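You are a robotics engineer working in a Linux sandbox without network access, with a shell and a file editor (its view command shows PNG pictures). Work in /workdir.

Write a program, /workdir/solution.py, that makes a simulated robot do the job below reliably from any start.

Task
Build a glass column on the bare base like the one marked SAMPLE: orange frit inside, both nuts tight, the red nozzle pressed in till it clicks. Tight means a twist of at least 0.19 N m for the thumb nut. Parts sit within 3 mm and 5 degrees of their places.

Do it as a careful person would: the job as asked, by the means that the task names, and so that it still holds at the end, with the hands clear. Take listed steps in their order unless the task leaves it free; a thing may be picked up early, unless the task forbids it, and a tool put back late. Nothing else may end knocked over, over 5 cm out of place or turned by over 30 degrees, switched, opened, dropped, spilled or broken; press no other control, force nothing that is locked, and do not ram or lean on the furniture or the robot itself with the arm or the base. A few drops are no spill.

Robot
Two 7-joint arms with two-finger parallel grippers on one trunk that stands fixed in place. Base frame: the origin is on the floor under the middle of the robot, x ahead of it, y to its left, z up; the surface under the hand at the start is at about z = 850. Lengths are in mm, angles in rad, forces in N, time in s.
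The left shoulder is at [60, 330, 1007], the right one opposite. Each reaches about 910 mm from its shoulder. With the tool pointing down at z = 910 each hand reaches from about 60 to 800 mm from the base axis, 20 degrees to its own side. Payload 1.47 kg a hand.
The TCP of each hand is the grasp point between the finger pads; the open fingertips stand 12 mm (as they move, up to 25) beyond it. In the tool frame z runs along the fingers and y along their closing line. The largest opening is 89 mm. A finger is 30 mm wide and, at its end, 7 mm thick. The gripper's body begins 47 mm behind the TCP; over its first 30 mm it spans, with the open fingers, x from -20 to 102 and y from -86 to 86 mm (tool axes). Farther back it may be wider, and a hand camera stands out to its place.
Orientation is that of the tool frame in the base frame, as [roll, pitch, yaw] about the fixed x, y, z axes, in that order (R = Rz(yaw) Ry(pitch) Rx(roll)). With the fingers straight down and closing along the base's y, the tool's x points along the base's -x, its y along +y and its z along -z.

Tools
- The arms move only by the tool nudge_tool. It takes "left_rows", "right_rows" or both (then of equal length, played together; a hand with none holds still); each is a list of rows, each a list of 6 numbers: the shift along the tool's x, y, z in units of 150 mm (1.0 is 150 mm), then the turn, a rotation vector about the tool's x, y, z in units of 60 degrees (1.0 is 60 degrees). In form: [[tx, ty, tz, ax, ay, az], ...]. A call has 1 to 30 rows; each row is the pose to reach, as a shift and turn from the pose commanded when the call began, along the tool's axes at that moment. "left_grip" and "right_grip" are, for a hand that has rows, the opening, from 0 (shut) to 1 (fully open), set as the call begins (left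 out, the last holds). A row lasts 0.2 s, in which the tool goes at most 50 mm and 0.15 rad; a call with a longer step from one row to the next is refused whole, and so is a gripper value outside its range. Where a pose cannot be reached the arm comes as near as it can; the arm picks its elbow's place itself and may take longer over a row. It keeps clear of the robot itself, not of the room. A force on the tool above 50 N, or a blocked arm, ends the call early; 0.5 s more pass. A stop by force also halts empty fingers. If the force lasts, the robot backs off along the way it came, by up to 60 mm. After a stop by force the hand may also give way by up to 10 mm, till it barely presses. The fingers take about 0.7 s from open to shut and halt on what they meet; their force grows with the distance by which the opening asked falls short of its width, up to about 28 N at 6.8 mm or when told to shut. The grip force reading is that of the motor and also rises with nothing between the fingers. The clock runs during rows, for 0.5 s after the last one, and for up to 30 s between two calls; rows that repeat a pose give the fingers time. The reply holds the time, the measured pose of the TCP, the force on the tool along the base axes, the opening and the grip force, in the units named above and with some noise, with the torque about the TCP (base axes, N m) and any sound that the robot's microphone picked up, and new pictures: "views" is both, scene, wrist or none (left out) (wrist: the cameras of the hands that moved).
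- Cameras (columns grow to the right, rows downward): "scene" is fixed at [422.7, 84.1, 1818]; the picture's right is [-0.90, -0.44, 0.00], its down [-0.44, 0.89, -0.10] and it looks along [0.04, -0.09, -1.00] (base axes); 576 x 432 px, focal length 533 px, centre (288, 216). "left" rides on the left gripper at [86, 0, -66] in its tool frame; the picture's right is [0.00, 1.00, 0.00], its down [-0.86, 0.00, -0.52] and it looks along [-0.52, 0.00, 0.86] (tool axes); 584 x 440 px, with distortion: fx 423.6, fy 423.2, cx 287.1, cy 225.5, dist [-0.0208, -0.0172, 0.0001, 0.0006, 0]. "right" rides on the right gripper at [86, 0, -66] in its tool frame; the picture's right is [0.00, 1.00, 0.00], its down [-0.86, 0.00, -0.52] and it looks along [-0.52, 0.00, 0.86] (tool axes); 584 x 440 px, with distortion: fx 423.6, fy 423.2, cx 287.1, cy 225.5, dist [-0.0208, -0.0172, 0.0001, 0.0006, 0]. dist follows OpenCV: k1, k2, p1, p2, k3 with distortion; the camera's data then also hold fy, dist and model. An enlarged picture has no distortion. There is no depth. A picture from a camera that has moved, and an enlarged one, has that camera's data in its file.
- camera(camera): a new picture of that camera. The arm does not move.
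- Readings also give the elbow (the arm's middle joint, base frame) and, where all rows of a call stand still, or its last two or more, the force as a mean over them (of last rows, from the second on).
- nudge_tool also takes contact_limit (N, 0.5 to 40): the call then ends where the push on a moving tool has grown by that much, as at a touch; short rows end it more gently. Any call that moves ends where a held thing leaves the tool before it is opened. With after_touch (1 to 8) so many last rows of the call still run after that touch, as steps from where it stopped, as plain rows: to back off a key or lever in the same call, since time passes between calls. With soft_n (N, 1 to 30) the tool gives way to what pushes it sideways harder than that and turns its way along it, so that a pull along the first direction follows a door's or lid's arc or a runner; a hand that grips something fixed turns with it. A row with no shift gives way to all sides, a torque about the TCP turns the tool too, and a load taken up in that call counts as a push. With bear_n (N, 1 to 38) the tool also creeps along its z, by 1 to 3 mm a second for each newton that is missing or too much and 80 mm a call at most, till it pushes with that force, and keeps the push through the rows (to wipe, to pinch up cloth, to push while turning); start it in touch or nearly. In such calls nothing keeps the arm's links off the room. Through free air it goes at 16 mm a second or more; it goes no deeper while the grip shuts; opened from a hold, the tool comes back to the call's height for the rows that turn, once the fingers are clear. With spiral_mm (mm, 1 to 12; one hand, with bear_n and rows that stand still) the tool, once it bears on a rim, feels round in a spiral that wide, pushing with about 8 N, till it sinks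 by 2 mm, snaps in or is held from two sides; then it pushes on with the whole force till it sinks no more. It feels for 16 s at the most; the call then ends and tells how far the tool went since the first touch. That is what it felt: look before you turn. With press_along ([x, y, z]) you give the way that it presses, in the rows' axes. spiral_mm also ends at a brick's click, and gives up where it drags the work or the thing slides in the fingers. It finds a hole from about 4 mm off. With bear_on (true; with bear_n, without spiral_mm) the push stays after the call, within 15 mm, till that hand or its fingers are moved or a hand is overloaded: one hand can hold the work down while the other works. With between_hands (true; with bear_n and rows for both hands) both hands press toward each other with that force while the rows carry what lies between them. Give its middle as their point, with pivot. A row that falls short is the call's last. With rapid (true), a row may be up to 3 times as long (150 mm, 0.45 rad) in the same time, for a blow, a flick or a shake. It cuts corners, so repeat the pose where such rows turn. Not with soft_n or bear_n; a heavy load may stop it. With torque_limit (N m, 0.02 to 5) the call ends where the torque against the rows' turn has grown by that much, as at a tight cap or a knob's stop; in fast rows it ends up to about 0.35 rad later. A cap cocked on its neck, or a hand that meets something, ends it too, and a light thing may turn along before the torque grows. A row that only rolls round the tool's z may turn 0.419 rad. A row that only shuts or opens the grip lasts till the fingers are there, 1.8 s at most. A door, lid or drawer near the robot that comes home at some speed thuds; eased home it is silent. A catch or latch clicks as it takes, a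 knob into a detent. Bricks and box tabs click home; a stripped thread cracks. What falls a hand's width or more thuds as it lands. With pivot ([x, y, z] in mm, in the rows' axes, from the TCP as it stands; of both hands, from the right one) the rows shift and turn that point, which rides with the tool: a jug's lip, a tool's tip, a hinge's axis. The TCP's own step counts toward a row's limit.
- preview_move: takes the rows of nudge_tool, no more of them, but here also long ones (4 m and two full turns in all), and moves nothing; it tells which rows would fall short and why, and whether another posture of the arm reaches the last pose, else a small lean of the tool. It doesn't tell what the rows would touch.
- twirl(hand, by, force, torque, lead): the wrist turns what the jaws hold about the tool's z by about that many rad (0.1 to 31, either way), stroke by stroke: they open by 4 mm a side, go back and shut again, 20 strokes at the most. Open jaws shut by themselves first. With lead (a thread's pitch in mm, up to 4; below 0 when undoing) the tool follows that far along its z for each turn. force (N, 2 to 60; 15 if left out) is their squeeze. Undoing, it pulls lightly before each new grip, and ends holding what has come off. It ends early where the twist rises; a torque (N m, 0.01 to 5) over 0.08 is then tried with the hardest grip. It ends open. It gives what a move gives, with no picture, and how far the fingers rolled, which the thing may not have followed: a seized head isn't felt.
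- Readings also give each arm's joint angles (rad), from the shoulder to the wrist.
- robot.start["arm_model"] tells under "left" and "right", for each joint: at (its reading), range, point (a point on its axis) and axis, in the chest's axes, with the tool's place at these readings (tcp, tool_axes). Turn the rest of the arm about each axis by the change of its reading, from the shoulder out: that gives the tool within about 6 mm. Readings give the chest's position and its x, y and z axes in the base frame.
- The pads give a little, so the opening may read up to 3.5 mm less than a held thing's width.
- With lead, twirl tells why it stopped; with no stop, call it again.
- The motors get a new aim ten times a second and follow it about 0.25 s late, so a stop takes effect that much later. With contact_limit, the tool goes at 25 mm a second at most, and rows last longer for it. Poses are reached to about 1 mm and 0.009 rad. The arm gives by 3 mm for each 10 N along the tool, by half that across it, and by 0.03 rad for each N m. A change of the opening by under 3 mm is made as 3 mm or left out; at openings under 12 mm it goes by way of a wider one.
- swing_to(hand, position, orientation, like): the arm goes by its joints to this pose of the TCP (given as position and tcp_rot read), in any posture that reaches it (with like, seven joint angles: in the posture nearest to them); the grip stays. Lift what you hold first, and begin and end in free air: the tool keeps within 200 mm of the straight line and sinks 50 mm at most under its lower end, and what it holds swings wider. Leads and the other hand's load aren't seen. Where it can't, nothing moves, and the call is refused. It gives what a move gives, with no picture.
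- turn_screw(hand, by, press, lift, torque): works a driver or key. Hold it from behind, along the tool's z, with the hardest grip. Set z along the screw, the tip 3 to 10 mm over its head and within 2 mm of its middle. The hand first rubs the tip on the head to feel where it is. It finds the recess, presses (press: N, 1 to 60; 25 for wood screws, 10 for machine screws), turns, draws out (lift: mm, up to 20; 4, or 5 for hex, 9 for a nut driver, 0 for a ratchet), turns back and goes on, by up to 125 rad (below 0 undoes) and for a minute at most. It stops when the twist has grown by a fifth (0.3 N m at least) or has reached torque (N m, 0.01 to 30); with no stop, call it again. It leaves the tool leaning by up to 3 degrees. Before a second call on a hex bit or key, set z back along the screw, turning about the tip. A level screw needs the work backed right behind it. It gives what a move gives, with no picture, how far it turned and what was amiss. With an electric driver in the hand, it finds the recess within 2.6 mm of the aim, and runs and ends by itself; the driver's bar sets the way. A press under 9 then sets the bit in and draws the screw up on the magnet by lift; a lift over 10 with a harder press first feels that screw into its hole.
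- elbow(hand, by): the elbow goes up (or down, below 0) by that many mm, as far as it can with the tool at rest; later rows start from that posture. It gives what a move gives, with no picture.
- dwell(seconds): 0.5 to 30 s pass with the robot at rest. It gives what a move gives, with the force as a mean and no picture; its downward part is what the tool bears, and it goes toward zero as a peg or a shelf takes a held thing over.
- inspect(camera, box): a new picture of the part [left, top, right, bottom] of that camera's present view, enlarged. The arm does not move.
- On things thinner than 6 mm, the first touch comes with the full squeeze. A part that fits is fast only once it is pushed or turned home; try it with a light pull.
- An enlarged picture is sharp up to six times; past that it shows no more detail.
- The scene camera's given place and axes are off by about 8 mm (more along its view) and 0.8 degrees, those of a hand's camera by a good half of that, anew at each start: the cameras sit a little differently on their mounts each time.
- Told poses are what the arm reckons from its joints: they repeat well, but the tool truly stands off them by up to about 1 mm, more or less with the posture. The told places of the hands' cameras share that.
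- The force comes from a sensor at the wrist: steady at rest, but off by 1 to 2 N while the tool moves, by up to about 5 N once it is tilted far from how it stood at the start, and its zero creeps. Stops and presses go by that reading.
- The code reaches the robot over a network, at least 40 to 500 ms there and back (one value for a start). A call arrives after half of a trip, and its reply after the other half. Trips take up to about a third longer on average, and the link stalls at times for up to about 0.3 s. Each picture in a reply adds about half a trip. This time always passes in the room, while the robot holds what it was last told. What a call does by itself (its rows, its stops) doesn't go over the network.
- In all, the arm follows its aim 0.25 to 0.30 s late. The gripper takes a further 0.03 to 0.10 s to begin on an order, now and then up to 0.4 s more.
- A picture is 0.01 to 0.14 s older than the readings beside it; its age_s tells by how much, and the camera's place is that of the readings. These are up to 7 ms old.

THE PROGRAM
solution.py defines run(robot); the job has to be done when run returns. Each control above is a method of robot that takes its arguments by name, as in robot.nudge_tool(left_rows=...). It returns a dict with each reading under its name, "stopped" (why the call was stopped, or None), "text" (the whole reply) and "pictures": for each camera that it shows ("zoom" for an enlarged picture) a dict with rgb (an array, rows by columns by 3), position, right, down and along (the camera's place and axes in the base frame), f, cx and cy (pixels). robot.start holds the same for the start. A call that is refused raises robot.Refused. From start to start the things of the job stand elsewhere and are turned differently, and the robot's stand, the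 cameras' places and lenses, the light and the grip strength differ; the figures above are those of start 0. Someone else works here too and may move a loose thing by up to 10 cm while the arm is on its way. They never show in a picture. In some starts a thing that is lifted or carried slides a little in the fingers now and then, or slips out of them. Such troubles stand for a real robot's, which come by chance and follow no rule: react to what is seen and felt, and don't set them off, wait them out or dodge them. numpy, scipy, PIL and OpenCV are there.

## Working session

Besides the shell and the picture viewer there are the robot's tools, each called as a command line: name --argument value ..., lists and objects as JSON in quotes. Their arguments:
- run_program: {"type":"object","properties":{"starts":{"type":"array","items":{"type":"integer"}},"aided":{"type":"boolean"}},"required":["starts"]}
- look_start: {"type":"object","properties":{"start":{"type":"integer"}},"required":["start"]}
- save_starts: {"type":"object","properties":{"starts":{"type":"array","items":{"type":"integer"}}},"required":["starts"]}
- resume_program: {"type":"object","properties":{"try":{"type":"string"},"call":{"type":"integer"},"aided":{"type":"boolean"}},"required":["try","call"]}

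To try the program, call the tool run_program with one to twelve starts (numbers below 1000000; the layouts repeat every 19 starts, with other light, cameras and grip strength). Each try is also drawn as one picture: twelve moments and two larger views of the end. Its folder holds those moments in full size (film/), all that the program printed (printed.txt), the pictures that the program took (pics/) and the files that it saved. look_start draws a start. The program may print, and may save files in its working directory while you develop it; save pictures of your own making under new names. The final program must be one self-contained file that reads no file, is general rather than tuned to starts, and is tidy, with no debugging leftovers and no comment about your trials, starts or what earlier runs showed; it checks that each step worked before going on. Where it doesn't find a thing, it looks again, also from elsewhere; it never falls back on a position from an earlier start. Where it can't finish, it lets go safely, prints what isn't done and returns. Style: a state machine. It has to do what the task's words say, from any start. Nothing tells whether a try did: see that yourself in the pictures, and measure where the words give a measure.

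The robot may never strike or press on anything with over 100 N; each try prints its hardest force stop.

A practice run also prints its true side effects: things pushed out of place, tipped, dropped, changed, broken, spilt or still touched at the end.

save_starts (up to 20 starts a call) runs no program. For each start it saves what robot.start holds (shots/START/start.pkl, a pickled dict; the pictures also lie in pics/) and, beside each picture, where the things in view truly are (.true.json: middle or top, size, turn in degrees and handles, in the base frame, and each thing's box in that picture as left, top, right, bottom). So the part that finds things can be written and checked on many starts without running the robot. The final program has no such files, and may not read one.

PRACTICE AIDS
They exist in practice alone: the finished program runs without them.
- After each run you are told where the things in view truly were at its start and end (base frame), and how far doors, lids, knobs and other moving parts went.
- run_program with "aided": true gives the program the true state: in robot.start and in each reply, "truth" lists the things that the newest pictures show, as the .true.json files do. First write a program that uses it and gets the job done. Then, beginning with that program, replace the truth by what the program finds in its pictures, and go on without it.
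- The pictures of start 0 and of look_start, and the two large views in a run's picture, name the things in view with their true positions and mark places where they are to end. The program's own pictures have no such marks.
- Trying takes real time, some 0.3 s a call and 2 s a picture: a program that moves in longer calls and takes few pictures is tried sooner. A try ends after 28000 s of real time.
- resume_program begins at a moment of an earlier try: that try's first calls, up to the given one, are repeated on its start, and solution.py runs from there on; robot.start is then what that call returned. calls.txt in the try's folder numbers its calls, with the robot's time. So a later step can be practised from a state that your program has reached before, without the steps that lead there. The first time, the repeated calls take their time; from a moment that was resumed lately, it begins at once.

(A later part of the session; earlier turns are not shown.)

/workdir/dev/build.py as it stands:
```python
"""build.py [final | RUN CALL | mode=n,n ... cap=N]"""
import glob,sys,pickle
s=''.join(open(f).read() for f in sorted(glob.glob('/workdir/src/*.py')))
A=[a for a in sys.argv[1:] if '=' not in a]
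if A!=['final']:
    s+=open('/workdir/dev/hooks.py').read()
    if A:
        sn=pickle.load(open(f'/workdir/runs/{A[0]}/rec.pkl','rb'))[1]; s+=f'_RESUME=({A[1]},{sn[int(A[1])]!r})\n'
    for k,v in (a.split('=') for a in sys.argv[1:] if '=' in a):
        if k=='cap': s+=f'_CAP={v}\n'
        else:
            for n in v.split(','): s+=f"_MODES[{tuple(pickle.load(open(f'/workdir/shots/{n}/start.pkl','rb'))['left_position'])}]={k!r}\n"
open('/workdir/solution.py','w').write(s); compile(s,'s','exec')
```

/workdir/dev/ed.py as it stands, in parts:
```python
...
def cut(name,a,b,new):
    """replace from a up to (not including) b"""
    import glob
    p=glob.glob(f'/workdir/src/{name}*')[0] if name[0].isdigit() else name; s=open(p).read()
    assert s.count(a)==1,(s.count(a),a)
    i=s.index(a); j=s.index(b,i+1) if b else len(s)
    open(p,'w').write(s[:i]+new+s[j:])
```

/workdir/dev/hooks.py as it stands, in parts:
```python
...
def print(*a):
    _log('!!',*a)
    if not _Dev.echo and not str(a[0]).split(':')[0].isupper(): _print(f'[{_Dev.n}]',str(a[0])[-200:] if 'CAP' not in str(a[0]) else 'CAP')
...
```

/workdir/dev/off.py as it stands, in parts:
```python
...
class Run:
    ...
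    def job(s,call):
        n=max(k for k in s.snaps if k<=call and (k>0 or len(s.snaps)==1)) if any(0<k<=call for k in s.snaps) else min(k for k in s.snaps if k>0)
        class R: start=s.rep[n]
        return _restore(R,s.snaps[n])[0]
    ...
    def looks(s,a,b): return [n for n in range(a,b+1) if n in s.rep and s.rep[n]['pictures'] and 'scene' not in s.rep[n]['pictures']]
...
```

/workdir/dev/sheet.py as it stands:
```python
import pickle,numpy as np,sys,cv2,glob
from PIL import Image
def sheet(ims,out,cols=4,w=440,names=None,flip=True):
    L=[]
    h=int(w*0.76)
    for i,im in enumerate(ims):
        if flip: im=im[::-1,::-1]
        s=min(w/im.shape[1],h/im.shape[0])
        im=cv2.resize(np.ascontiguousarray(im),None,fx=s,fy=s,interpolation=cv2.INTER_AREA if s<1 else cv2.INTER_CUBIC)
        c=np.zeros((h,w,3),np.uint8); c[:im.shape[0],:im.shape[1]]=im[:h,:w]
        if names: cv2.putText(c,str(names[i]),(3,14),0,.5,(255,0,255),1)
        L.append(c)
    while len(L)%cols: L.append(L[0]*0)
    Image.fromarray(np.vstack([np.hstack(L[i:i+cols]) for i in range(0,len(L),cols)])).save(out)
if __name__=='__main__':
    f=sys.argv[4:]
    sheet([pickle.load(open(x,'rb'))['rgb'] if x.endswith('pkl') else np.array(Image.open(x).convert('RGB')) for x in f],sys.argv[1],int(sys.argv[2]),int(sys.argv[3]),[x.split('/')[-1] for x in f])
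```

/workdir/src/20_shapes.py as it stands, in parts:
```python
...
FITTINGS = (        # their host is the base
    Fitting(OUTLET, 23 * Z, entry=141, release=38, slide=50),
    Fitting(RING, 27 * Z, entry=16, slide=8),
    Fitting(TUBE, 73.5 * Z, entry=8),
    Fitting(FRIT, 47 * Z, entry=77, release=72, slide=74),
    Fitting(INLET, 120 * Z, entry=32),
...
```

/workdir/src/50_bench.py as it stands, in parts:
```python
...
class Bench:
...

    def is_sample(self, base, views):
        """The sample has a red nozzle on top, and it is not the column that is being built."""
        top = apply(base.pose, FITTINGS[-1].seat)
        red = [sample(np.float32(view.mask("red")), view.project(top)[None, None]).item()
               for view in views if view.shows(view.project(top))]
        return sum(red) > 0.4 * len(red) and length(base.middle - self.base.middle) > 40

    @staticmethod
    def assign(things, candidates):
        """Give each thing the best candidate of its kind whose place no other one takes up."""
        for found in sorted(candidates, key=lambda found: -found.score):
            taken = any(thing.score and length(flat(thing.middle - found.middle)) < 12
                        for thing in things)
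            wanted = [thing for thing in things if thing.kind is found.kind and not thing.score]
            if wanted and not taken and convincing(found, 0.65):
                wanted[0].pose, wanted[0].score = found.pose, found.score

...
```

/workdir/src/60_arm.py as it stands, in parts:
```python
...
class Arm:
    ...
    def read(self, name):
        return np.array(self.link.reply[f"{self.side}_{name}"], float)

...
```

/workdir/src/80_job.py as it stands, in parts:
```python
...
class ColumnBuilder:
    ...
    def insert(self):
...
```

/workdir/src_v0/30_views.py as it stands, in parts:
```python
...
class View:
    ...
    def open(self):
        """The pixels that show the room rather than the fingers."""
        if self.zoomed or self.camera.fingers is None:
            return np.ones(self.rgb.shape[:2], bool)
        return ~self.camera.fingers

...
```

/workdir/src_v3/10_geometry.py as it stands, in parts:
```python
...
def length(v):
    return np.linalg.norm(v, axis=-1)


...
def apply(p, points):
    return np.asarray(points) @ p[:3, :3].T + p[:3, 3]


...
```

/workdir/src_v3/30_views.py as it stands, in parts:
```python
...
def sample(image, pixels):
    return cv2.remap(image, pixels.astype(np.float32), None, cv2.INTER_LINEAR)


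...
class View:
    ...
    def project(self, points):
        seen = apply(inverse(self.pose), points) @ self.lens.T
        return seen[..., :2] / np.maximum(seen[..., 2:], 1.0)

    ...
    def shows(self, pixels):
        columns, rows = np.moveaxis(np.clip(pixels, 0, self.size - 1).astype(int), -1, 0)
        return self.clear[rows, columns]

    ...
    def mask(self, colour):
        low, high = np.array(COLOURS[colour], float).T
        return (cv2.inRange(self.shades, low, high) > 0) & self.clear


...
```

```bash
cd /workdir; cat src/30_views.py src/40_calib.py; cat dev/off.py dev/stock.py dev/ed.py dev/su.py
```

```text
# ---------------------------------------------------------------------------
# Pictures, and fitting shapes to them.
# ---------------------------------------------------------------------------

# Ranges of lightness, redness and blueness, see View.shades.
COLOURS = {
    "bench": ((-0.22, 0.16), (-0.022, 0.3), (-0.2, 0.045)),
    "glass": ((-0.3, 0.03), (-0.09, -0.016), (-0.05, 0.075)),
    "grey": ((-0.2, 0.16), (-0.1, -0.01), (0.075, 0.22)),
    "white": ((0.13, 2), (-0.1, 0.03), (0.03, 0.22)),
    "slate": ((-1.2, -0.25), (-0.24, -0.075), (0.1, 0.34)),
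    "black": ((-4, -0.56), (-0.09, 0.09), (-0.12, 0.22)),
    "blue": ((-2, 0.1), (-2, -0.15), (0.36, 2)),
    "red": ((-3, -0.3), (0.45, 3), (-0.25, 0.3)),
    "orange": ((-2, 0.2), (0.3, 0.95), (-3, -0.38)),
}


def blur(image, sigma):
    return cv2.GaussianBlur(np.asarray(image, np.float32), (0, 0), sigma)


def dilate(image, radius):
    disc = cv2.getStructuringElement(cv2.MORPH_ELLIPSE, (2 * radius + 1,) * 2)
    return cv2.dilate(image, disc)


def sample(image, pixels):
    return cv2.remap(image, pixels.astype(np.float32), None, cv2.INTER_LINEAR)


def fill_hull(image, pixels, value):
    outline = cv2.convexHull(np.int32(np.round(16 * np.clip(pixels, -2e4, 2e4))))
    cv2.fillConvexPoly(image, outline, float(value), shift=4)


class Camera:
    """What is learned about a camera: how it is off its told place, and its colour cast."""

    def __init__(self):
        self.correction = np.eye(4)
        self.bench_tint = np.zeros(3)


class View:
    """One picture, undistorted, with the place that it was taken from."""

    def __init__(self, picture, camera, covers=()):
        self.camera = camera
        self.covers = covers        # hulls of what is in the way: the fingers and their load
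        self.lens = np.array([[picture["f"], 0, picture["cx"] - 0.5],
                              [0, picture.get("fy", picture["f"]), picture["cy"] - 0.5],
                              [0, 0, 1]])
        self.rgb = np.ascontiguousarray(picture["rgb"], np.uint8)
        if picture.get("dist") is not None:
            self.rgb = cv2.undistort(self.rgb, self.lens, np.array(picture["dist"], float))
        axes = np.c_[picture["right"], picture["down"], picture["along"]]
        self.told = pose(picture["position"], turn(turn_vector(axes)))
        self.size = np.array(self.rgb.shape[1::-1])

    @property
    def pose(self):
        return self.told @ self.camera.correction

    def project(self, points):
        seen = apply(inverse(self.pose), points) @ self.lens.T
        return seen[..., :2] / np.maximum(seen[..., 2:], 1.0)

    def pixel_mm(self, point):
        return max(apply(inverse(self.pose), point)[2], 1.0) / self.lens[0, 0]

    def planes(self, pixels, normals):
        """For lines in the picture, the normals of their planes through the camera."""
        return unit(np.c_[normals, -(normals * pixels).sum(1)] @ self.lens)

    def silhouette(self, hulls, margin):
        image = np.zeros(self.rgb.shape[:2], np.uint8)
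        for corners in hulls:
            if apply(inverse(self.pose), corners)[:, 2].min() > 5:
                fill_hull(image, self.project(corners), 1)
        return dilate(image, margin) > 0

    def clear(self):
        """The pixels that show the room rather than the hand."""
        return np.pad(~self.silhouette(self.covers, 7)[3:-3, 3:-3], 3)

    def uncovered(self):
        """The same view, for looking at what is in the hand."""
        view = copy.copy(self)
        view.clear = np.pad(np.ones_like(self.clear)[3:-3, 3:-3], 3)
        return view

    def shows(self, pixels):
        columns, rows = np.moveaxis(np.clip(pixels, 0, self.size - 1).astype(int), -1, 0)
        return self.clear[rows, columns]

    def slopes(self):
        """The colour gradients along columns and rows, in units of the picture's grain."""
        smooth = blur(self.rgb, 0.7)
        across, down = cv2.Scharr(smooth, -1, 1, 0), cv2.Scharr(smooth, -1, 0, 1)
        grain = np.float32(max(np.median(length(across[::3, ::3])), 8.0))
        return across / grain, down / grain

    def contrast(self, pixels, across):
        """For rows of pixels, the slope across their edges, and how clearly it is an edge's."""
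        dx, dy = (sample(slope, pixels) for slope in self.slopes)
        cos, sin = across.T[..., None, None].astype(np.float32)
        strength = length(dx * cos + dy * sin)
        return strength, np.maximum(strength - 2 * length(dy * cos - dx * sin) - 0.5, 0)

    def shades(self):
        """Lightness, redness and blueness against the bench nearby, as logarithms."""
        colour = np.log(blur(self.rgb, 0.8) + 8) - self.camera.bench_tint.astype(np.float32)
        light = colour.mean(-1, keepdims=True)
        bench = length(colour - light)[..., None] < 0.035
        level = np.percentile(light[bench] if bench.mean() > 0.03 else light, 70)
        bench = (bench & (abs(light - level) < 0.35)).astype(np.float32)
        coarse = cv2.resize(np.dstack([bench * (colour - level), bench]), None, fx=0.125, fy=0.125,
                            interpolation=cv2.INTER_AREA)
        coarse = blur(coarse, 3.5) + 0.05 * blur(coarse, 12)
        colour -= level + cv2.resize(coarse[..., :3] / (coarse[..., 3:] + 1e-3), tuple(self.size))
        red, green, blue = np.moveaxis(colour, -1, 0)
        return np.dstack([green, red - green, blue - green])

    def mask(self, colour):
        low, high = np.array(COLOURS[colour], float).T
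        return (cv2.inRange(self.shades, low, high) > 0) & self.clear


@dataclasses.dataclass
class Match:
    """Points of a shape, each paired with the plane of sight in which it was seen."""
    view: View
    points: np.ndarray
    planes: np.ndarray
    weights: np.ndarray

    def terms(self, place, slack):
        """Misses in mm, their weights, and their derivatives by the thing's and camera's pose."""
        camera = self.view.pose
        world = apply(place, self.points)
        local = apply(inverse(camera), world)
        planes = self.planes @ camera[:3, :3].T
        miss = (self.planes * local).sum(1)
        pixel = self.view.pixel_mm(place[:3, 3])
        weights = self.weights / (1 + (miss / max(slack, 0.5 * pixel)) ** 2) ** 2
        return (miss, weights / (0.03 + 0.1 * pixel) ** 2,
                np.c_[planes, np.cross(world - place[:3, 3], planes)],
                -np.c_[self.planes, np.cross(local, self.planes)])


def visible_edges(solid, place, view):
    return solid.edges(apply(inverse(place), view.pose[:3, 3]))


def project_edges(view, points, directions, place):
    """The pixels of edge points, and the directions across their edges in the picture."""
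    pixels = view.project(apply(place, points))
    along = unit(view.project(apply(place, points + 0.1 * directions)) - pixels)
    return pixels, along[:, ::-1] * [1, -1]


def match_edges(view, points, directions, place, span):
    """Pair edge points with the nearest clear edge in the picture, up to span mm across."""
    pixels, across = project_edges(view, points, directions, place)
    span = min(max(span / view.pixel_mm(place[:3, 3]), 1.2), 100)
    offsets = np.arange(-int(span) - 2, int(span) + 3)
    strength, clarity = view.contrast(pixels[:, None] + offsets[:, None] * across[:, None], across)
    before, here, after = strength[:, :-2], strength[:, 1:-1], strength[:, 2:]
    found = offsets[1:-1] + 0.5 * (after - before) / np.maximum(2 * here - before - after, 1e-6)
    clarity = clarity[:, 1:-1] * (here >= np.maximum(before, after))
    nearness = np.exp(-np.minimum((found / span) ** 2, 50))
    best = np.arange(len(points)), np.argmax(nearness * clarity / (clarity + 8), axis=1)
    weights = (nearness * clarity / (clarity + 1))[best] * view.shows(pixels)
    seen = pixels + np.clip(found[best], -2 * span, 2 * span)[:, None] * across
    return Match(view, points, view.planes(seen, across), weights / len(points))


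def leeway(across, height, tilt, spin):
    """How firmly a fit is held to its first guess: the inverse variances of a pose."""
    return np.diag(1 / np.array([across, across, height, tilt, tilt, spin]) ** 2)


def improve(place, matches, slack, guess, firmness):
    """One robust least-squares step toward the matches."""
    normal, pull = firmness.copy(), firmness @ step_between(guess, place)
    for match in matches:
        miss, weights, slope, _ = match.terms(place, slack)
        normal += slope.T * weights @ slope
        pull += slope.T @ (weights * miss)
    return nudged(place, -np.linalg.solve(normal, pull))


def edge_support(solid, place, views):
    """The share of the shape's edges that the pictures show."""
    found = shown = 0.0
    for view in views:
        points, directions = visible_edges(solid, place, view)
        found += match_edges(view, points, directions, place, 0.6).weights.sum()
        shown += view.shows(view.project(apply(place, points))).mean()
    return found / max(shown, 0.3)


def fit_edges(solid, guess, views, firmness, span=2.5):
    """The pose near the guess that lays the shape's edges on the pictures', and its support."""
    place = guess
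    for stage in np.geomspace(span, 0.5, 3):
        edges = [visible_edges(solid, place, view) for view in views]
        for _ in range(3):
            matches = [match_edges(view, *edge, place, stage) for view, edge in zip(views, edges)]
            for _ in range(2):
                place = improve(place, matches, 0.7 * stage, guess, firmness)
    return place, edge_support(solid, place, views)


def scan_edges(solid, guess, views, shifts):
    """The guess after that shift at which most of its edges meet some, and a rough score."""
    scores = np.zeros(len(shifts))
    for view in views:
        points, directions = visible_edges(solid, guess, view)
        across = project_edges(view, points, directions, guess)[1]
        pixels = view.project(apply(guess, points)[:, None] + shifts)
        clarity = view.contrast(pixels, across)[1] * view.shows(pixels)
        scores += (clarity / (clarity + 2)).mean(0) / len(views)
    return shifted(guess, shifts[scores.argmax()]), scores.max()


# ---------------------------------------------------------------------------
# Calibration of the cameras.
# ---------------------------------------------------------------------------

MOUNT = pose((86, 0, -66), turn(-0.5433 * Y) @ turn(np.pi / 2 * Z))     # camera in the tool frame


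def finger_outline(opening):
    """The straight edges of the open fingers that a hand camera sees against the bench."""
    half, tip = opening / 2, tip_reach(opening)
    ends = [((-15, half, tip - 13), (-15, half, tip - 6)),
            ((-10, half, tip - 1), (10, half, tip - 1)),
            ((16, half + 7, tip - 13), (16, half + 7, tip - 5))]
    lines = np.vstack([segment(np.multiply(a, mirror), np.multiply(b, mirror), 0.5)
                       for a, b in ends for mirror in ((1, 1, 1), (1, -1, 1))])
    return lines[:, :3], lines[:, 3:]


def calibrate_on_fingers(views, opening):
    """Seat a hand camera by its own fingers, which are what stays dark in all its pictures."""
    camera = views[0].camera
    brightest = np.sort([view.rgb.mean(-1) for view in views], axis=0)[-2:].mean(0)
    dark, light = np.percentile(brightest, [4, 40])
    cutout = np.clip(2 * (brightest - dark) / (light - dark) - 0.5, 0, 1)
    view = View({"rgb": np.dstack([255 * cutout] * 3), "f": 1, "cx": 0, "cy": 0,
                 **dict(zip(("right", "down", "along", "position"), MOUNT[:3].T))}, camera)
    view.lens = views[0].lens
    camera.correction, tool = np.eye(4), np.eye(4)
    for span in (16, 16, 12, 8, 6, 4, 2, 1, 0.5):
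        match = match_edges(view, *finger_outline(opening), tool, span)
        for _ in range(3):
            tool = improve(tool, [match], span, np.eye(4), leeway(10, 10, 0.004, 0.004))
    camera.correction = inverse(MOUNT) @ inverse(tool) @ MOUNT
    return match


def calibrate_colour(views):
    """The bench makes up most of what is bright in the pictures."""
    colours = np.log(np.vstack([view.rgb[::4, ::4].reshape(-1, 3) for view in views]) + 8.0)
    light = colours.mean(1, keepdims=True)
    tints = (colours - light)[light[:, 0] > np.percentile(light, 55)]
    tint = np.median(tints[tints[:, 2] < np.percentile(tints[:, 2], 70)], axis=0)
    views[0].camera.bench_tint = np.median(tints[abs(tints - tint).max(1) < 0.04], axis=0)


def match_middle(thing, view, span):
    pixels, whole = colour_patch(thing.kind, thing.middle, view)
    centre = pixels.mean(0) if len(pixels) else np.zeros(2)
    return Match(view, np.zeros((2, 3)), view.planes(centre, np.eye(2)),
                 np.full(2, 0.1 * (len(pixels) > 0 and whole.all())))


def match_shape(thing, view, span):
    return match_edges(view, *visible_edges(thing.kind.solid, thing.pose, view), thing.pose, span)


def calibrate_on_things(things, views, finger_matches, matcher, spans):
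    """Refine the hand cameras' seats and the things' poses together."""
    cameras = [match.view.camera for match in finger_matches]
    count = 6 * (len(cameras) + len(things))
    for span in spans:
        pairs = [(match, None) for match in finger_matches]
        pairs += [(matcher(thing, view, span), index) for index, thing in enumerate(things)
                  for view in views_of(thing.kind, thing.middle, views, len(views))]
        for _ in range(2):
            normal = np.kron(np.eye(count // 6), leeway(5, 5, 0.1, 0.1))
            pull = np.zeros(count)
            for match, index in pairs:
                place = np.eye(4) if index is None else things[index].pose
                miss, weights, by_thing, slope = match.terms(place, span)
                columns = 6 * cameras.index(match.view.camera) + np.arange(6)
                if index is not None:
                    columns = np.r_[columns, 6 * (len(cameras) + index) + np.arange(6)]
                    slope = np.c_[slope, by_thing]
                normal[np.ix_(columns, columns)] += slope.T * weights @ slope
                pull[columns] += slope.T @ (weights * miss)
            steps = -np.linalg.solve(normal, pull).reshape(-1, 6)
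            for camera, step in zip(cameras, steps):
                camera.correction = camera.correction @ pose(step[:3], turn(step[3:]))
            for thing, step in zip(things, steps[len(cameras):]):
                thing.pose = nudged(thing.pose, step)


def calibrate(bench, views_by_hand, openings):
    """Calibrate the hand cameras on their fingers, then on colour patches, then on edges."""
    finger_matches = list(map(calibrate_on_fingers, views_by_hand, openings))
    for views in views_by_hand:
        calibrate_colour(views)
    views = sum(views_by_hand, [])
    patches = [Thing(kind, pose(spot)) for kind, count in ((FRIT, 1), (NOZZLE, 1), (NUT, 3), (INLET, 1))
               for spot in colour_spots(kind, views, bench.level)[:count]]
    calibrate_on_things(patches, views, finger_matches, match_middle, (8, 5, 3, 2))
    bench.take_stock(views)
    things = [thing for thing in (bench.base, bench.board, *bench.loose)
              if thing.score and thing.kind is not TUBE]
    calibrate_on_things(things, views, finger_matches, match_shape, (2, 1, 0.7, 0.5))
    feet = [np.vstack(thing.hulls())[:, 2].min() for thing in things]
    off = np.median([foot - bench.level for foot in feet if abs(foot - bench.level) < 8] + [0])
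    bench.level += float(off * off ** 2 / (off ** 2 + 6))       # a millimetre or two is mostly noise
"""Offline access to a recorded run."""
exec(open('/workdir/dev/common.py').read())
exec(open('/workdir/dev/hooks.py').read()); print=_print
_S0=pickle.load(open('/workdir/shots/0/start.pkl','rb'))
class Run:
    def __init__(s,name):
        s.dir=glob.glob(f'/workdir/runs/{name}')[0]; r,s.snaps=pickle.load(open(s.dir+'/rec.pkl','rb')); s.rep={n:d for n,_,_,d in r}; s.calls={n:(a,k) for n,a,k,_ in r}
        F=sorted(glob.glob(s.dir+'/pics/*.png'),key=lambda f:int(f.split('/')[-1].split('_')[0])); N=[n for n,a,_,d in r if d['pictures'] and a!='start']; s.files=dict(zip(N[::-1],F[::-1]))
    def job(s,call):
        n=max(k for k in s.snaps if k<=call and (k>0 or len(s.snaps)==1)) if any(0<k<=call for k in s.snaps) else min(k for k in s.snaps if k>0)
        class R: start=s.rep[n]
        return _restore(R,s.snaps[n])[0]
    def pic(s,call):
        side,p=next(iter(s.rep[call]['pictures'].items())); return side,dict(p,rgb=np.array(Image.open(s.files[call]).convert('RGB')))
    def view(s,call,j=None):
        j=j or s.job(call); side,p=s.pic(call); arm=j.arms[side=='right']; v=View(p,arm.camera); tool=v.told@inverse(MOUNT)
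        v.covers=fingers(round(s.rep[call][side+'_grip_width'])).hulls(tool)
        if arm.load: v.covers+=arm.load.kind.solid.hulls(tool@arm.load.pose)
        return v
    def looks(s,a,b): return [n for n in range(a,b+1) if n in s.rep and s.rep[n]['pictures'] and 'scene' not in s.rep[n]['pictures']]
def support_image(v,so,T,mm=None,size=500,c=None):
    c=T[:3,3] if c is None else c; mm=mm or so.radius*1.25
    r=mm/v.pixel_mm(c); uv=v.project(c); k=size/2/r
    M=np.array([[k,0,size/2-k*uv[0]],[0,k,size*.38-k*uv[1]]])
    im=cv2.warpAffine(v.rgb,M,(size,int(size*.76)),flags=cv2.INTER_CUBIC)
    P,D=visible_edges(so,T,v); w=match_edges(v,P,D,T,.6).weights*len(P); px=v.project(apply(T,P))
    for p,a,sh in zip(px@M[:,:2].T+M[:,2],w,v.shows(px)):
        if abs(p).max()<5000 and sh: cv2.circle(im,tuple(int(round(x*16)) for x in p),16,(0,255,0) if a>.4 else (255,0,255),-1,cv2.LINE_AA,4)
    return im
"""stock.py RUNGLOB : redo every survey/search offline and compare with truth"""
exec(open('/workdir/dev/off.py').read())
for d in sorted(sum((glob.glob('/workdir/runs/'+g) for g in sys.argv[1].split(',')),[])):
    if not glob.glob(d+'/log.txt'): continue
    R=Run(d.split('/')[-1])
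    for l in open(d+'/log.txt'):
        w=l.split()
        if len(w)>2 and w[2]=='stock':
            c=int(w[0]); L=R.looks(0,c)[-16:]
            try: j=R.job(c)
            except Exception as e: print(d,e); break
            b=j.bench
            if 'fresh' in sys.argv:
                for t in b.loose: t.pose=np.eye(4)
            elif c>70: j=R.job(L[0]); b=j.bench
            else: continue
            V=[R.view(k,j) for k in L]; tr={}
            for k in L:
                for t in R.rep[k].get('truth') or []:
                    if t['name'] in _NAMES: tr[t['name'],tuple(t['centre'])]=t
            _Dev.truth=list(tr.values()); els=[j.part] if j.holding or j.placed else []
            t0=time.time(); b.take_stock(V,els); out=[]
            for t in [b.base]+[p for p in b.loose if p not in els]:
                C=[x for x in _Dev.truth if _NAMES[x['name']] is t.kind]
                if not C: out.append(f'{t.kind.name} gone s{t.score:.2f}'); continue
                x=min(C,key=lambda x:length(np.array(x['centre'])-t.middle)); e=(t.middle-x['centre'])*(1,1,t.kind is not BASE); tt=x.get('tilt',0); tt=min(tt,180-tt) if t.kind.reversible else tt
                if not t.score or length(e)>4.5 or abs(t.tilt/DEG-tt)>8: out.append(f'{t.kind.name} s{t.score:.2f} e{e} tilt {t.tilt/DEG:.0f}/{tt} at {x["centre"]}')
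            print(d.split('/')[-1],c,f'{time.time()-t0:.0f}s',' | '.join(out))
def sub(name,*pairs):
    import glob
    p=glob.glob(f'/workdir/src/{name}*')[0] if name[0].isdigit() else name; s=open(p).read()
    for a,b in zip(pairs[::2],pairs[1::2]):
        assert s.count(a)==1,(s.count(a),a)
        s=s.replace(a,b)
    open(p,'w').write(s)
def cut(name,a,b,new):
    """replace from a up to (not including) b"""
    import glob
    p=glob.glob(f'/workdir/src/{name}*')[0] if name[0].isdigit() else name; s=open(p).read()
    assert s.count(a)==1,(s.count(a),a)
    i=s.index(a); j=s.index(b,i+1) if b else len(s)
    open(p,'w').write(s[:i]+new+s[j:])
"""su.py RUNGLOB [p] : setbacks (and plans)"""
import sys,glob,re
for f in sorted(sum((glob.glob(f'/workdir/runs/{g}/log.txt') for g in sys.argv[1].split(',')),[]),key=lambda f:int(re.findall(r'start(\d+)',f)[0])):
    out=[];last=None
    for l in open(f):
        w=l.split()
        if len(w)>3 and (w[2]=='!!' or (len(sys.argv)>2 and w[2]=='plan')):
            t=' '.join(w[3:]).replace('the ','').replace('; commanded pose is now measured one','').replace('force on tool changed by as much as was asked','TOUCH')
            t=re.sub(r'hand was stopped in row \d+ \(\w+ hand\)','',t)[:75]
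            if t==last: out[-1]+='+'
            else: out.append(f'{w[0]} {t}')
            last=t
    print(f.split('/')[-2][4:],w[1] if len(w)>1 else '','s:',' | '.join(out[:14]))
```

```bash
cd /workdir; cp -r src src_v4; cat > /tmp/e.py <<'E'
import sys; sys.path.insert(0,'/workdir/dev')
from ed import *
cut('50','    def is_sample','    @staticmethod\n    def assign','''    def is_sample(self, base, views):
        """A column is the one that stood there before; else the sample has what ours still lacks."""
        for known in (self.base, self.sample):
            if length(base.middle - known.middle) < 40:
                return known is self.sample
        lacking = FITTINGS[4 if len(self.fitted) < 4 else -1]
        points = apply(base.pose, lacking.seat + 0.6 * lacking.kind.solid.skin)
        pixels = [view.project(points) for view in views]
        seen = np.concatenate([sample(np.float32(view.mask(lacking.kind.colour)), at[None])[0, view.shows(at)]
                               for view, at in zip(views, pixels)])
        return seen.sum() > 0.3 * len(seen)

''')
E
python3 /tmp/e.py; cat dev/common.py | head -30; ls runs | tail -40; cat > /tmp/t.py <<'E'
exec(open('/workdir/dev/off.py').read())
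def stat(T,views,k):
    lacking=FITTINGS[k]; points = apply(T, lacking.seat + 0.6 * lacking.kind.solid.skin)
    pixels = [view.project(points) for view in views]
    seen = np.concatenate([sample(np.float32(view.mask(lacking.kind.colour)), at[None])[0, view.shows(at)] for view, at in zip(views, pixels)])
    return f'{seen.mean() if len(seen) else -1:.2f}/{len(seen)/len(points):.1f}'
for d in sorted(sum((glob.glob('/workdir/runs/'+g) for g in sys.argv[1].split(',')),[])):
    if not glob.glob(d+'/log.txt'): continue
    R=Run(d.split('/')[-1])
    for l in open(d+'/log.txt'):
        w=l.split()
        if len(w)>2 and w[2]=='stock':
            c=int(w[0]); L=R.looks(0,c)[-16:]
            try: j=R.job(min(c,70))
            except Exception as e: print(d,e); break
            V=[R.view(k,j) for k in L]; b=j.bench
            print(d.split('/')[-1],c,'sample',stat(b.sample.pose,V,4),stat(b.sample.pose,V,-1),'base',stat(b.base.pose,V,4),stat(b.base.pose,V,-1))
E
python3 /tmp/t.py '030*,029*,028*' 2>&1 | tail -50
```

```text
import glob,pickle,sys,time
sys.path.insert(0,'/workdir/dev')
for _f in sorted(glob.glob('/workdir/src/*.py')): exec(compile(open(_f).read(),_f,'exec'))
from sheet import sheet
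from PIL import Image
np.set_printoptions(precision=2,suppress=True,linewidth=170)
NAMES={'column base':BASE,'outlet block':OUTLET,'seal ring':RING,'column tube':TUBE,'frit':FRIT,'inlet block':INLET,'thumb nut':NUT,'inlet nozzle':NOZZLE,'column parts board':BOARD}
def load_survey(f):
    S=pickle.load(open(f,'rb')); cams={h:Camera() for h in('left','right','scene')}
    V=[]; truth={}; other={}
    for s in S:
        v=View(s,cams[s['side']]); v.side=s['side']; v.reading=s.get('reading'); V.append(v); v.pic=s
        if v.side!='scene': v.covers=fingers(88.9).hulls(v.told@inverse(MOUNT))
        for t in s['truth'] or []:
            if t['name'] in NAMES:
                c=np.array(t['centre'],float)
                if t['name']=='column base': c[2]=857
                truth[t['name'],tuple(c)]=dict(t,centre=c,kind=NAMES[t['name']])
            elif 'centre' in t and 'size' in t: other[t['name'],tuple(t['centre'])]=t
    return cams,V,list(truth.values()),list(other.values())
def overlay(v,items,mm=None,size=400,c=None):
    c=items[0][1][:3,3] if c is None else c; mm=mm or items[0][0].radius*1.25
    r=mm/v.pixel_mm(c); uv=v.project(c); k=size/2/r
    M=np.array([[k,0,size/2-k*uv[0]],[0,k,size*.38-k*uv[1]]])
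    im=cv2.warpAffine(v.rgb,M,(size,int(size*.76)),flags=cv2.INTER_CUBIC)
    for so,T in items:
        for p in v.project(apply(T,visible_edges(so,T,v)[0]))@M[:,:2].T+M[:,2]:
            if abs(p).max()<5000: cv2.circle(im,tuple(int(round(x*16)) for x in p),10,(0,255,0),-1,cv2.LINE_AA,4)
    return im
def calibrated(f,b=None):
017_start3
018_start3
019_start3
020_start3
021_start7
022_start3
023_start3
023_start9
024_start1
024_start4
024_start6
024_start7
025_start1
025_start12
025_start13
025_start14
025_start17
025_start3
025_start4
025_start6
025_start7
025_start9
026_start1
027_start1
027_start12
028_start1
028_start12
028_start6
028_start7
029_start1
029_start3
029_start4
029_start6
029_start7
029_start9
030_start1
030_start3
030_start4
030_start6
030_start7
028_start6 224 sample 0.50/3.0 0.56/2.9 base 0.00/5.0 0.00/5.0
028_start6 274 sample 0.63/2.2 0.74/1.0 base 0.00/5.3 0.00/5.0
028_start6 319 sample 0.52/3.7 0.69/4.0 base 0.00/4.4 0.00/3.7
028_start6 368 sample 0.54/2.1 0.67/2.0 base 0.00/5.0 0.00/5.0
028_start6 417 sample 0.68/4.5 0.77/2.7 base 0.00/6.5 0.00/5.4
028_start6 456 sample 0.48/3.2 0.60/2.4 base 0.00/5.1 0.00/4.5
028_start6 502 sample 0.52/1.4 0.60/1.0 base 0.00/5.5 0.00/5.2
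028_start6 544 sample 0.56/4.3 0.71/5.0 base 0.00/4.6 0.00/3.6
028_start6 588 sample 0.59/2.4 0.58/2.0 base 0.00/5.0 0.00/5.0
028_start7 54 sample 0.64/3.0 0.51/1.8 base 0.00/7.0 0.00/6.8
028_start7 366 sample 0.62/4.6 0.59/4.0 base 0.94/5.4 0.00/5.3
029_start1 53 sample 0.58/3.1 0.71/1.7 base 0.00/7.5 0.00/7.9
029_start3 47 sample 0.61/3.2 0.71/2.2 base 0.00/6.8 0.00/6.1
029_start3 106 sample 0.63/4.5 0.81/4.0 base 0.00/5.7 0.00/4.7
029_start3 317 sample 0.51/3.5 0.76/3.0 base 0.00/5.6 0.03/6.0
029_start3 360 sample 0.64/4.4 0.83/4.0 base 0.00/6.2 0.00/5.4
029_start3 408 sample 0.55/1.6 0.51/1.0 base 0.00/6.4 0.00/5.8
029_start4 55 sample 0.60/5.3 0.74/5.0 base 0.00/3.0 0.00/3.0
029_start4 225 sample 0.50/4.9 0.70/5.0 base 0.00/3.9 0.00/3.9
029_start4 302 sample 0.62/4.6 0.63/4.0 base 0.00/4.3 0.00/2.9
029_start6 50 sample 0.63/3.3 0.56/1.3 base 0.00/6.0 0.00/5.5
029_start6 190 sample 0.47/3.3 0.56/2.9 base 0.00/4.8 0.00/3.8
029_start6 240 sample 0.58/4.2 0.68/5.0 base 0.00/3.9 0.00/3.5
029_start6 279 sample 0.59/1.6 0.49/1.0 base 0.00/4.1 0.00/4.0
029_start6 329 sample 0.55/3.6 0.65/3.0 base 0.00/5.0 0.00/4.0
029_start6 374 sample 0.64/2.6 0.66/3.8 base 0.00/4.2 0.00/4.3
029_start7 54 sample 0.65/2.9 0.61/1.8 base 0.00/6.9 0.00/6.7
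029_start7 321 sample 0.62/5.0 0.65/5.0 base 0.00/5.7 0.00/6.3
029_start9 52 sample 0.55/3.3 0.74/2.1 base 0.00/6.4 0.00/6.1
029_start9 102 sample 0.47/3.1 0.82/3.0 base 0.00/6.9 0.00/7.0
029_start9 275 sample 0.49/3.2 0.79/3.0 base 0.00/6.5 0.00/6.6
029_start9 342 sample 0.62/4.5 0.82/3.8 base 0.00/5.6 0.00/5.1
030_start1 53 sample 0.58/3.2 0.71/1.6 base 0.00/7.5 0.00/7.9
030_start1 458 sample 0.60/2.2 0.71/2.0 base 0.00/7.1 0.00/7.7
030_start3 47 sample 0.61/3.1 0.69/2.2 base 0.00/6.9 0.00/6.3
030_start3 229 sample 0.51/3.5 0.79/3.0 base 0.00/5.6 0.02/6.0
030_start4 55 sample 0.58/5.3 0.77/5.0 base 0.00/3.0 0.00/3.0
030_start6 50 sample 0.63/3.3 0.59/1.3 base 0.00/6.0 0.00/5.4
030_start6 156 sample 0.60/4.6 0.69/5.0 base 0.00/5.0 0.00/5.0
030_start6 395 sample 0.62/2.5 0.59/2.0 base 0.00/5.5 0.00/4.7
030_start6 518 sample 0.61/2.4 0.56/1.9 base 0.00/5.4 0.00/4.7
030_start7 54 sample 0.65/2.9 0.60/1.8 base 0.00/7.0 0.00/6.9
030_start7 243 sample 0.50/3.8 0.54/3.0 base 0.00/5.9 0.00/5.0
030_start7 297 sample 0.54/1.9 0.50/1.4 base 0.00/5.8 0.00/4.9
030_start7 417 sample 0.62/4.9 0.59/4.8 base 0.00/5.5 0.00/6.5
030_start7 460 sample 0.47/2.2 0.45/2.0 base 0.00/5.9 0.00/5.7
030_start7 506 sample 0.51/3.3 0.59/3.0 base 0.00/5.9 0.00/5.0
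030_start7 558 sample 0.61/3.2 0.60/4.0 base 0.00/4.8 0.00/4.3
030_start7 606 sample 0.49/2.1 0.50/1.3 base 0.00/5.8 0.00/6.0
030_start7 663 sample 0.64/4.9 0.64/4.0 base 0.00/6.9 0.00/5.9
```

```bash
cd /workdir; sed -i 's/return seen.sum() > 0.3 \* len(seen)/return seen.sum() > 0.2 * len(seen)/' src/50_bench.py; python3 dev/build.py cap=2300
```

```text
(no output)
```

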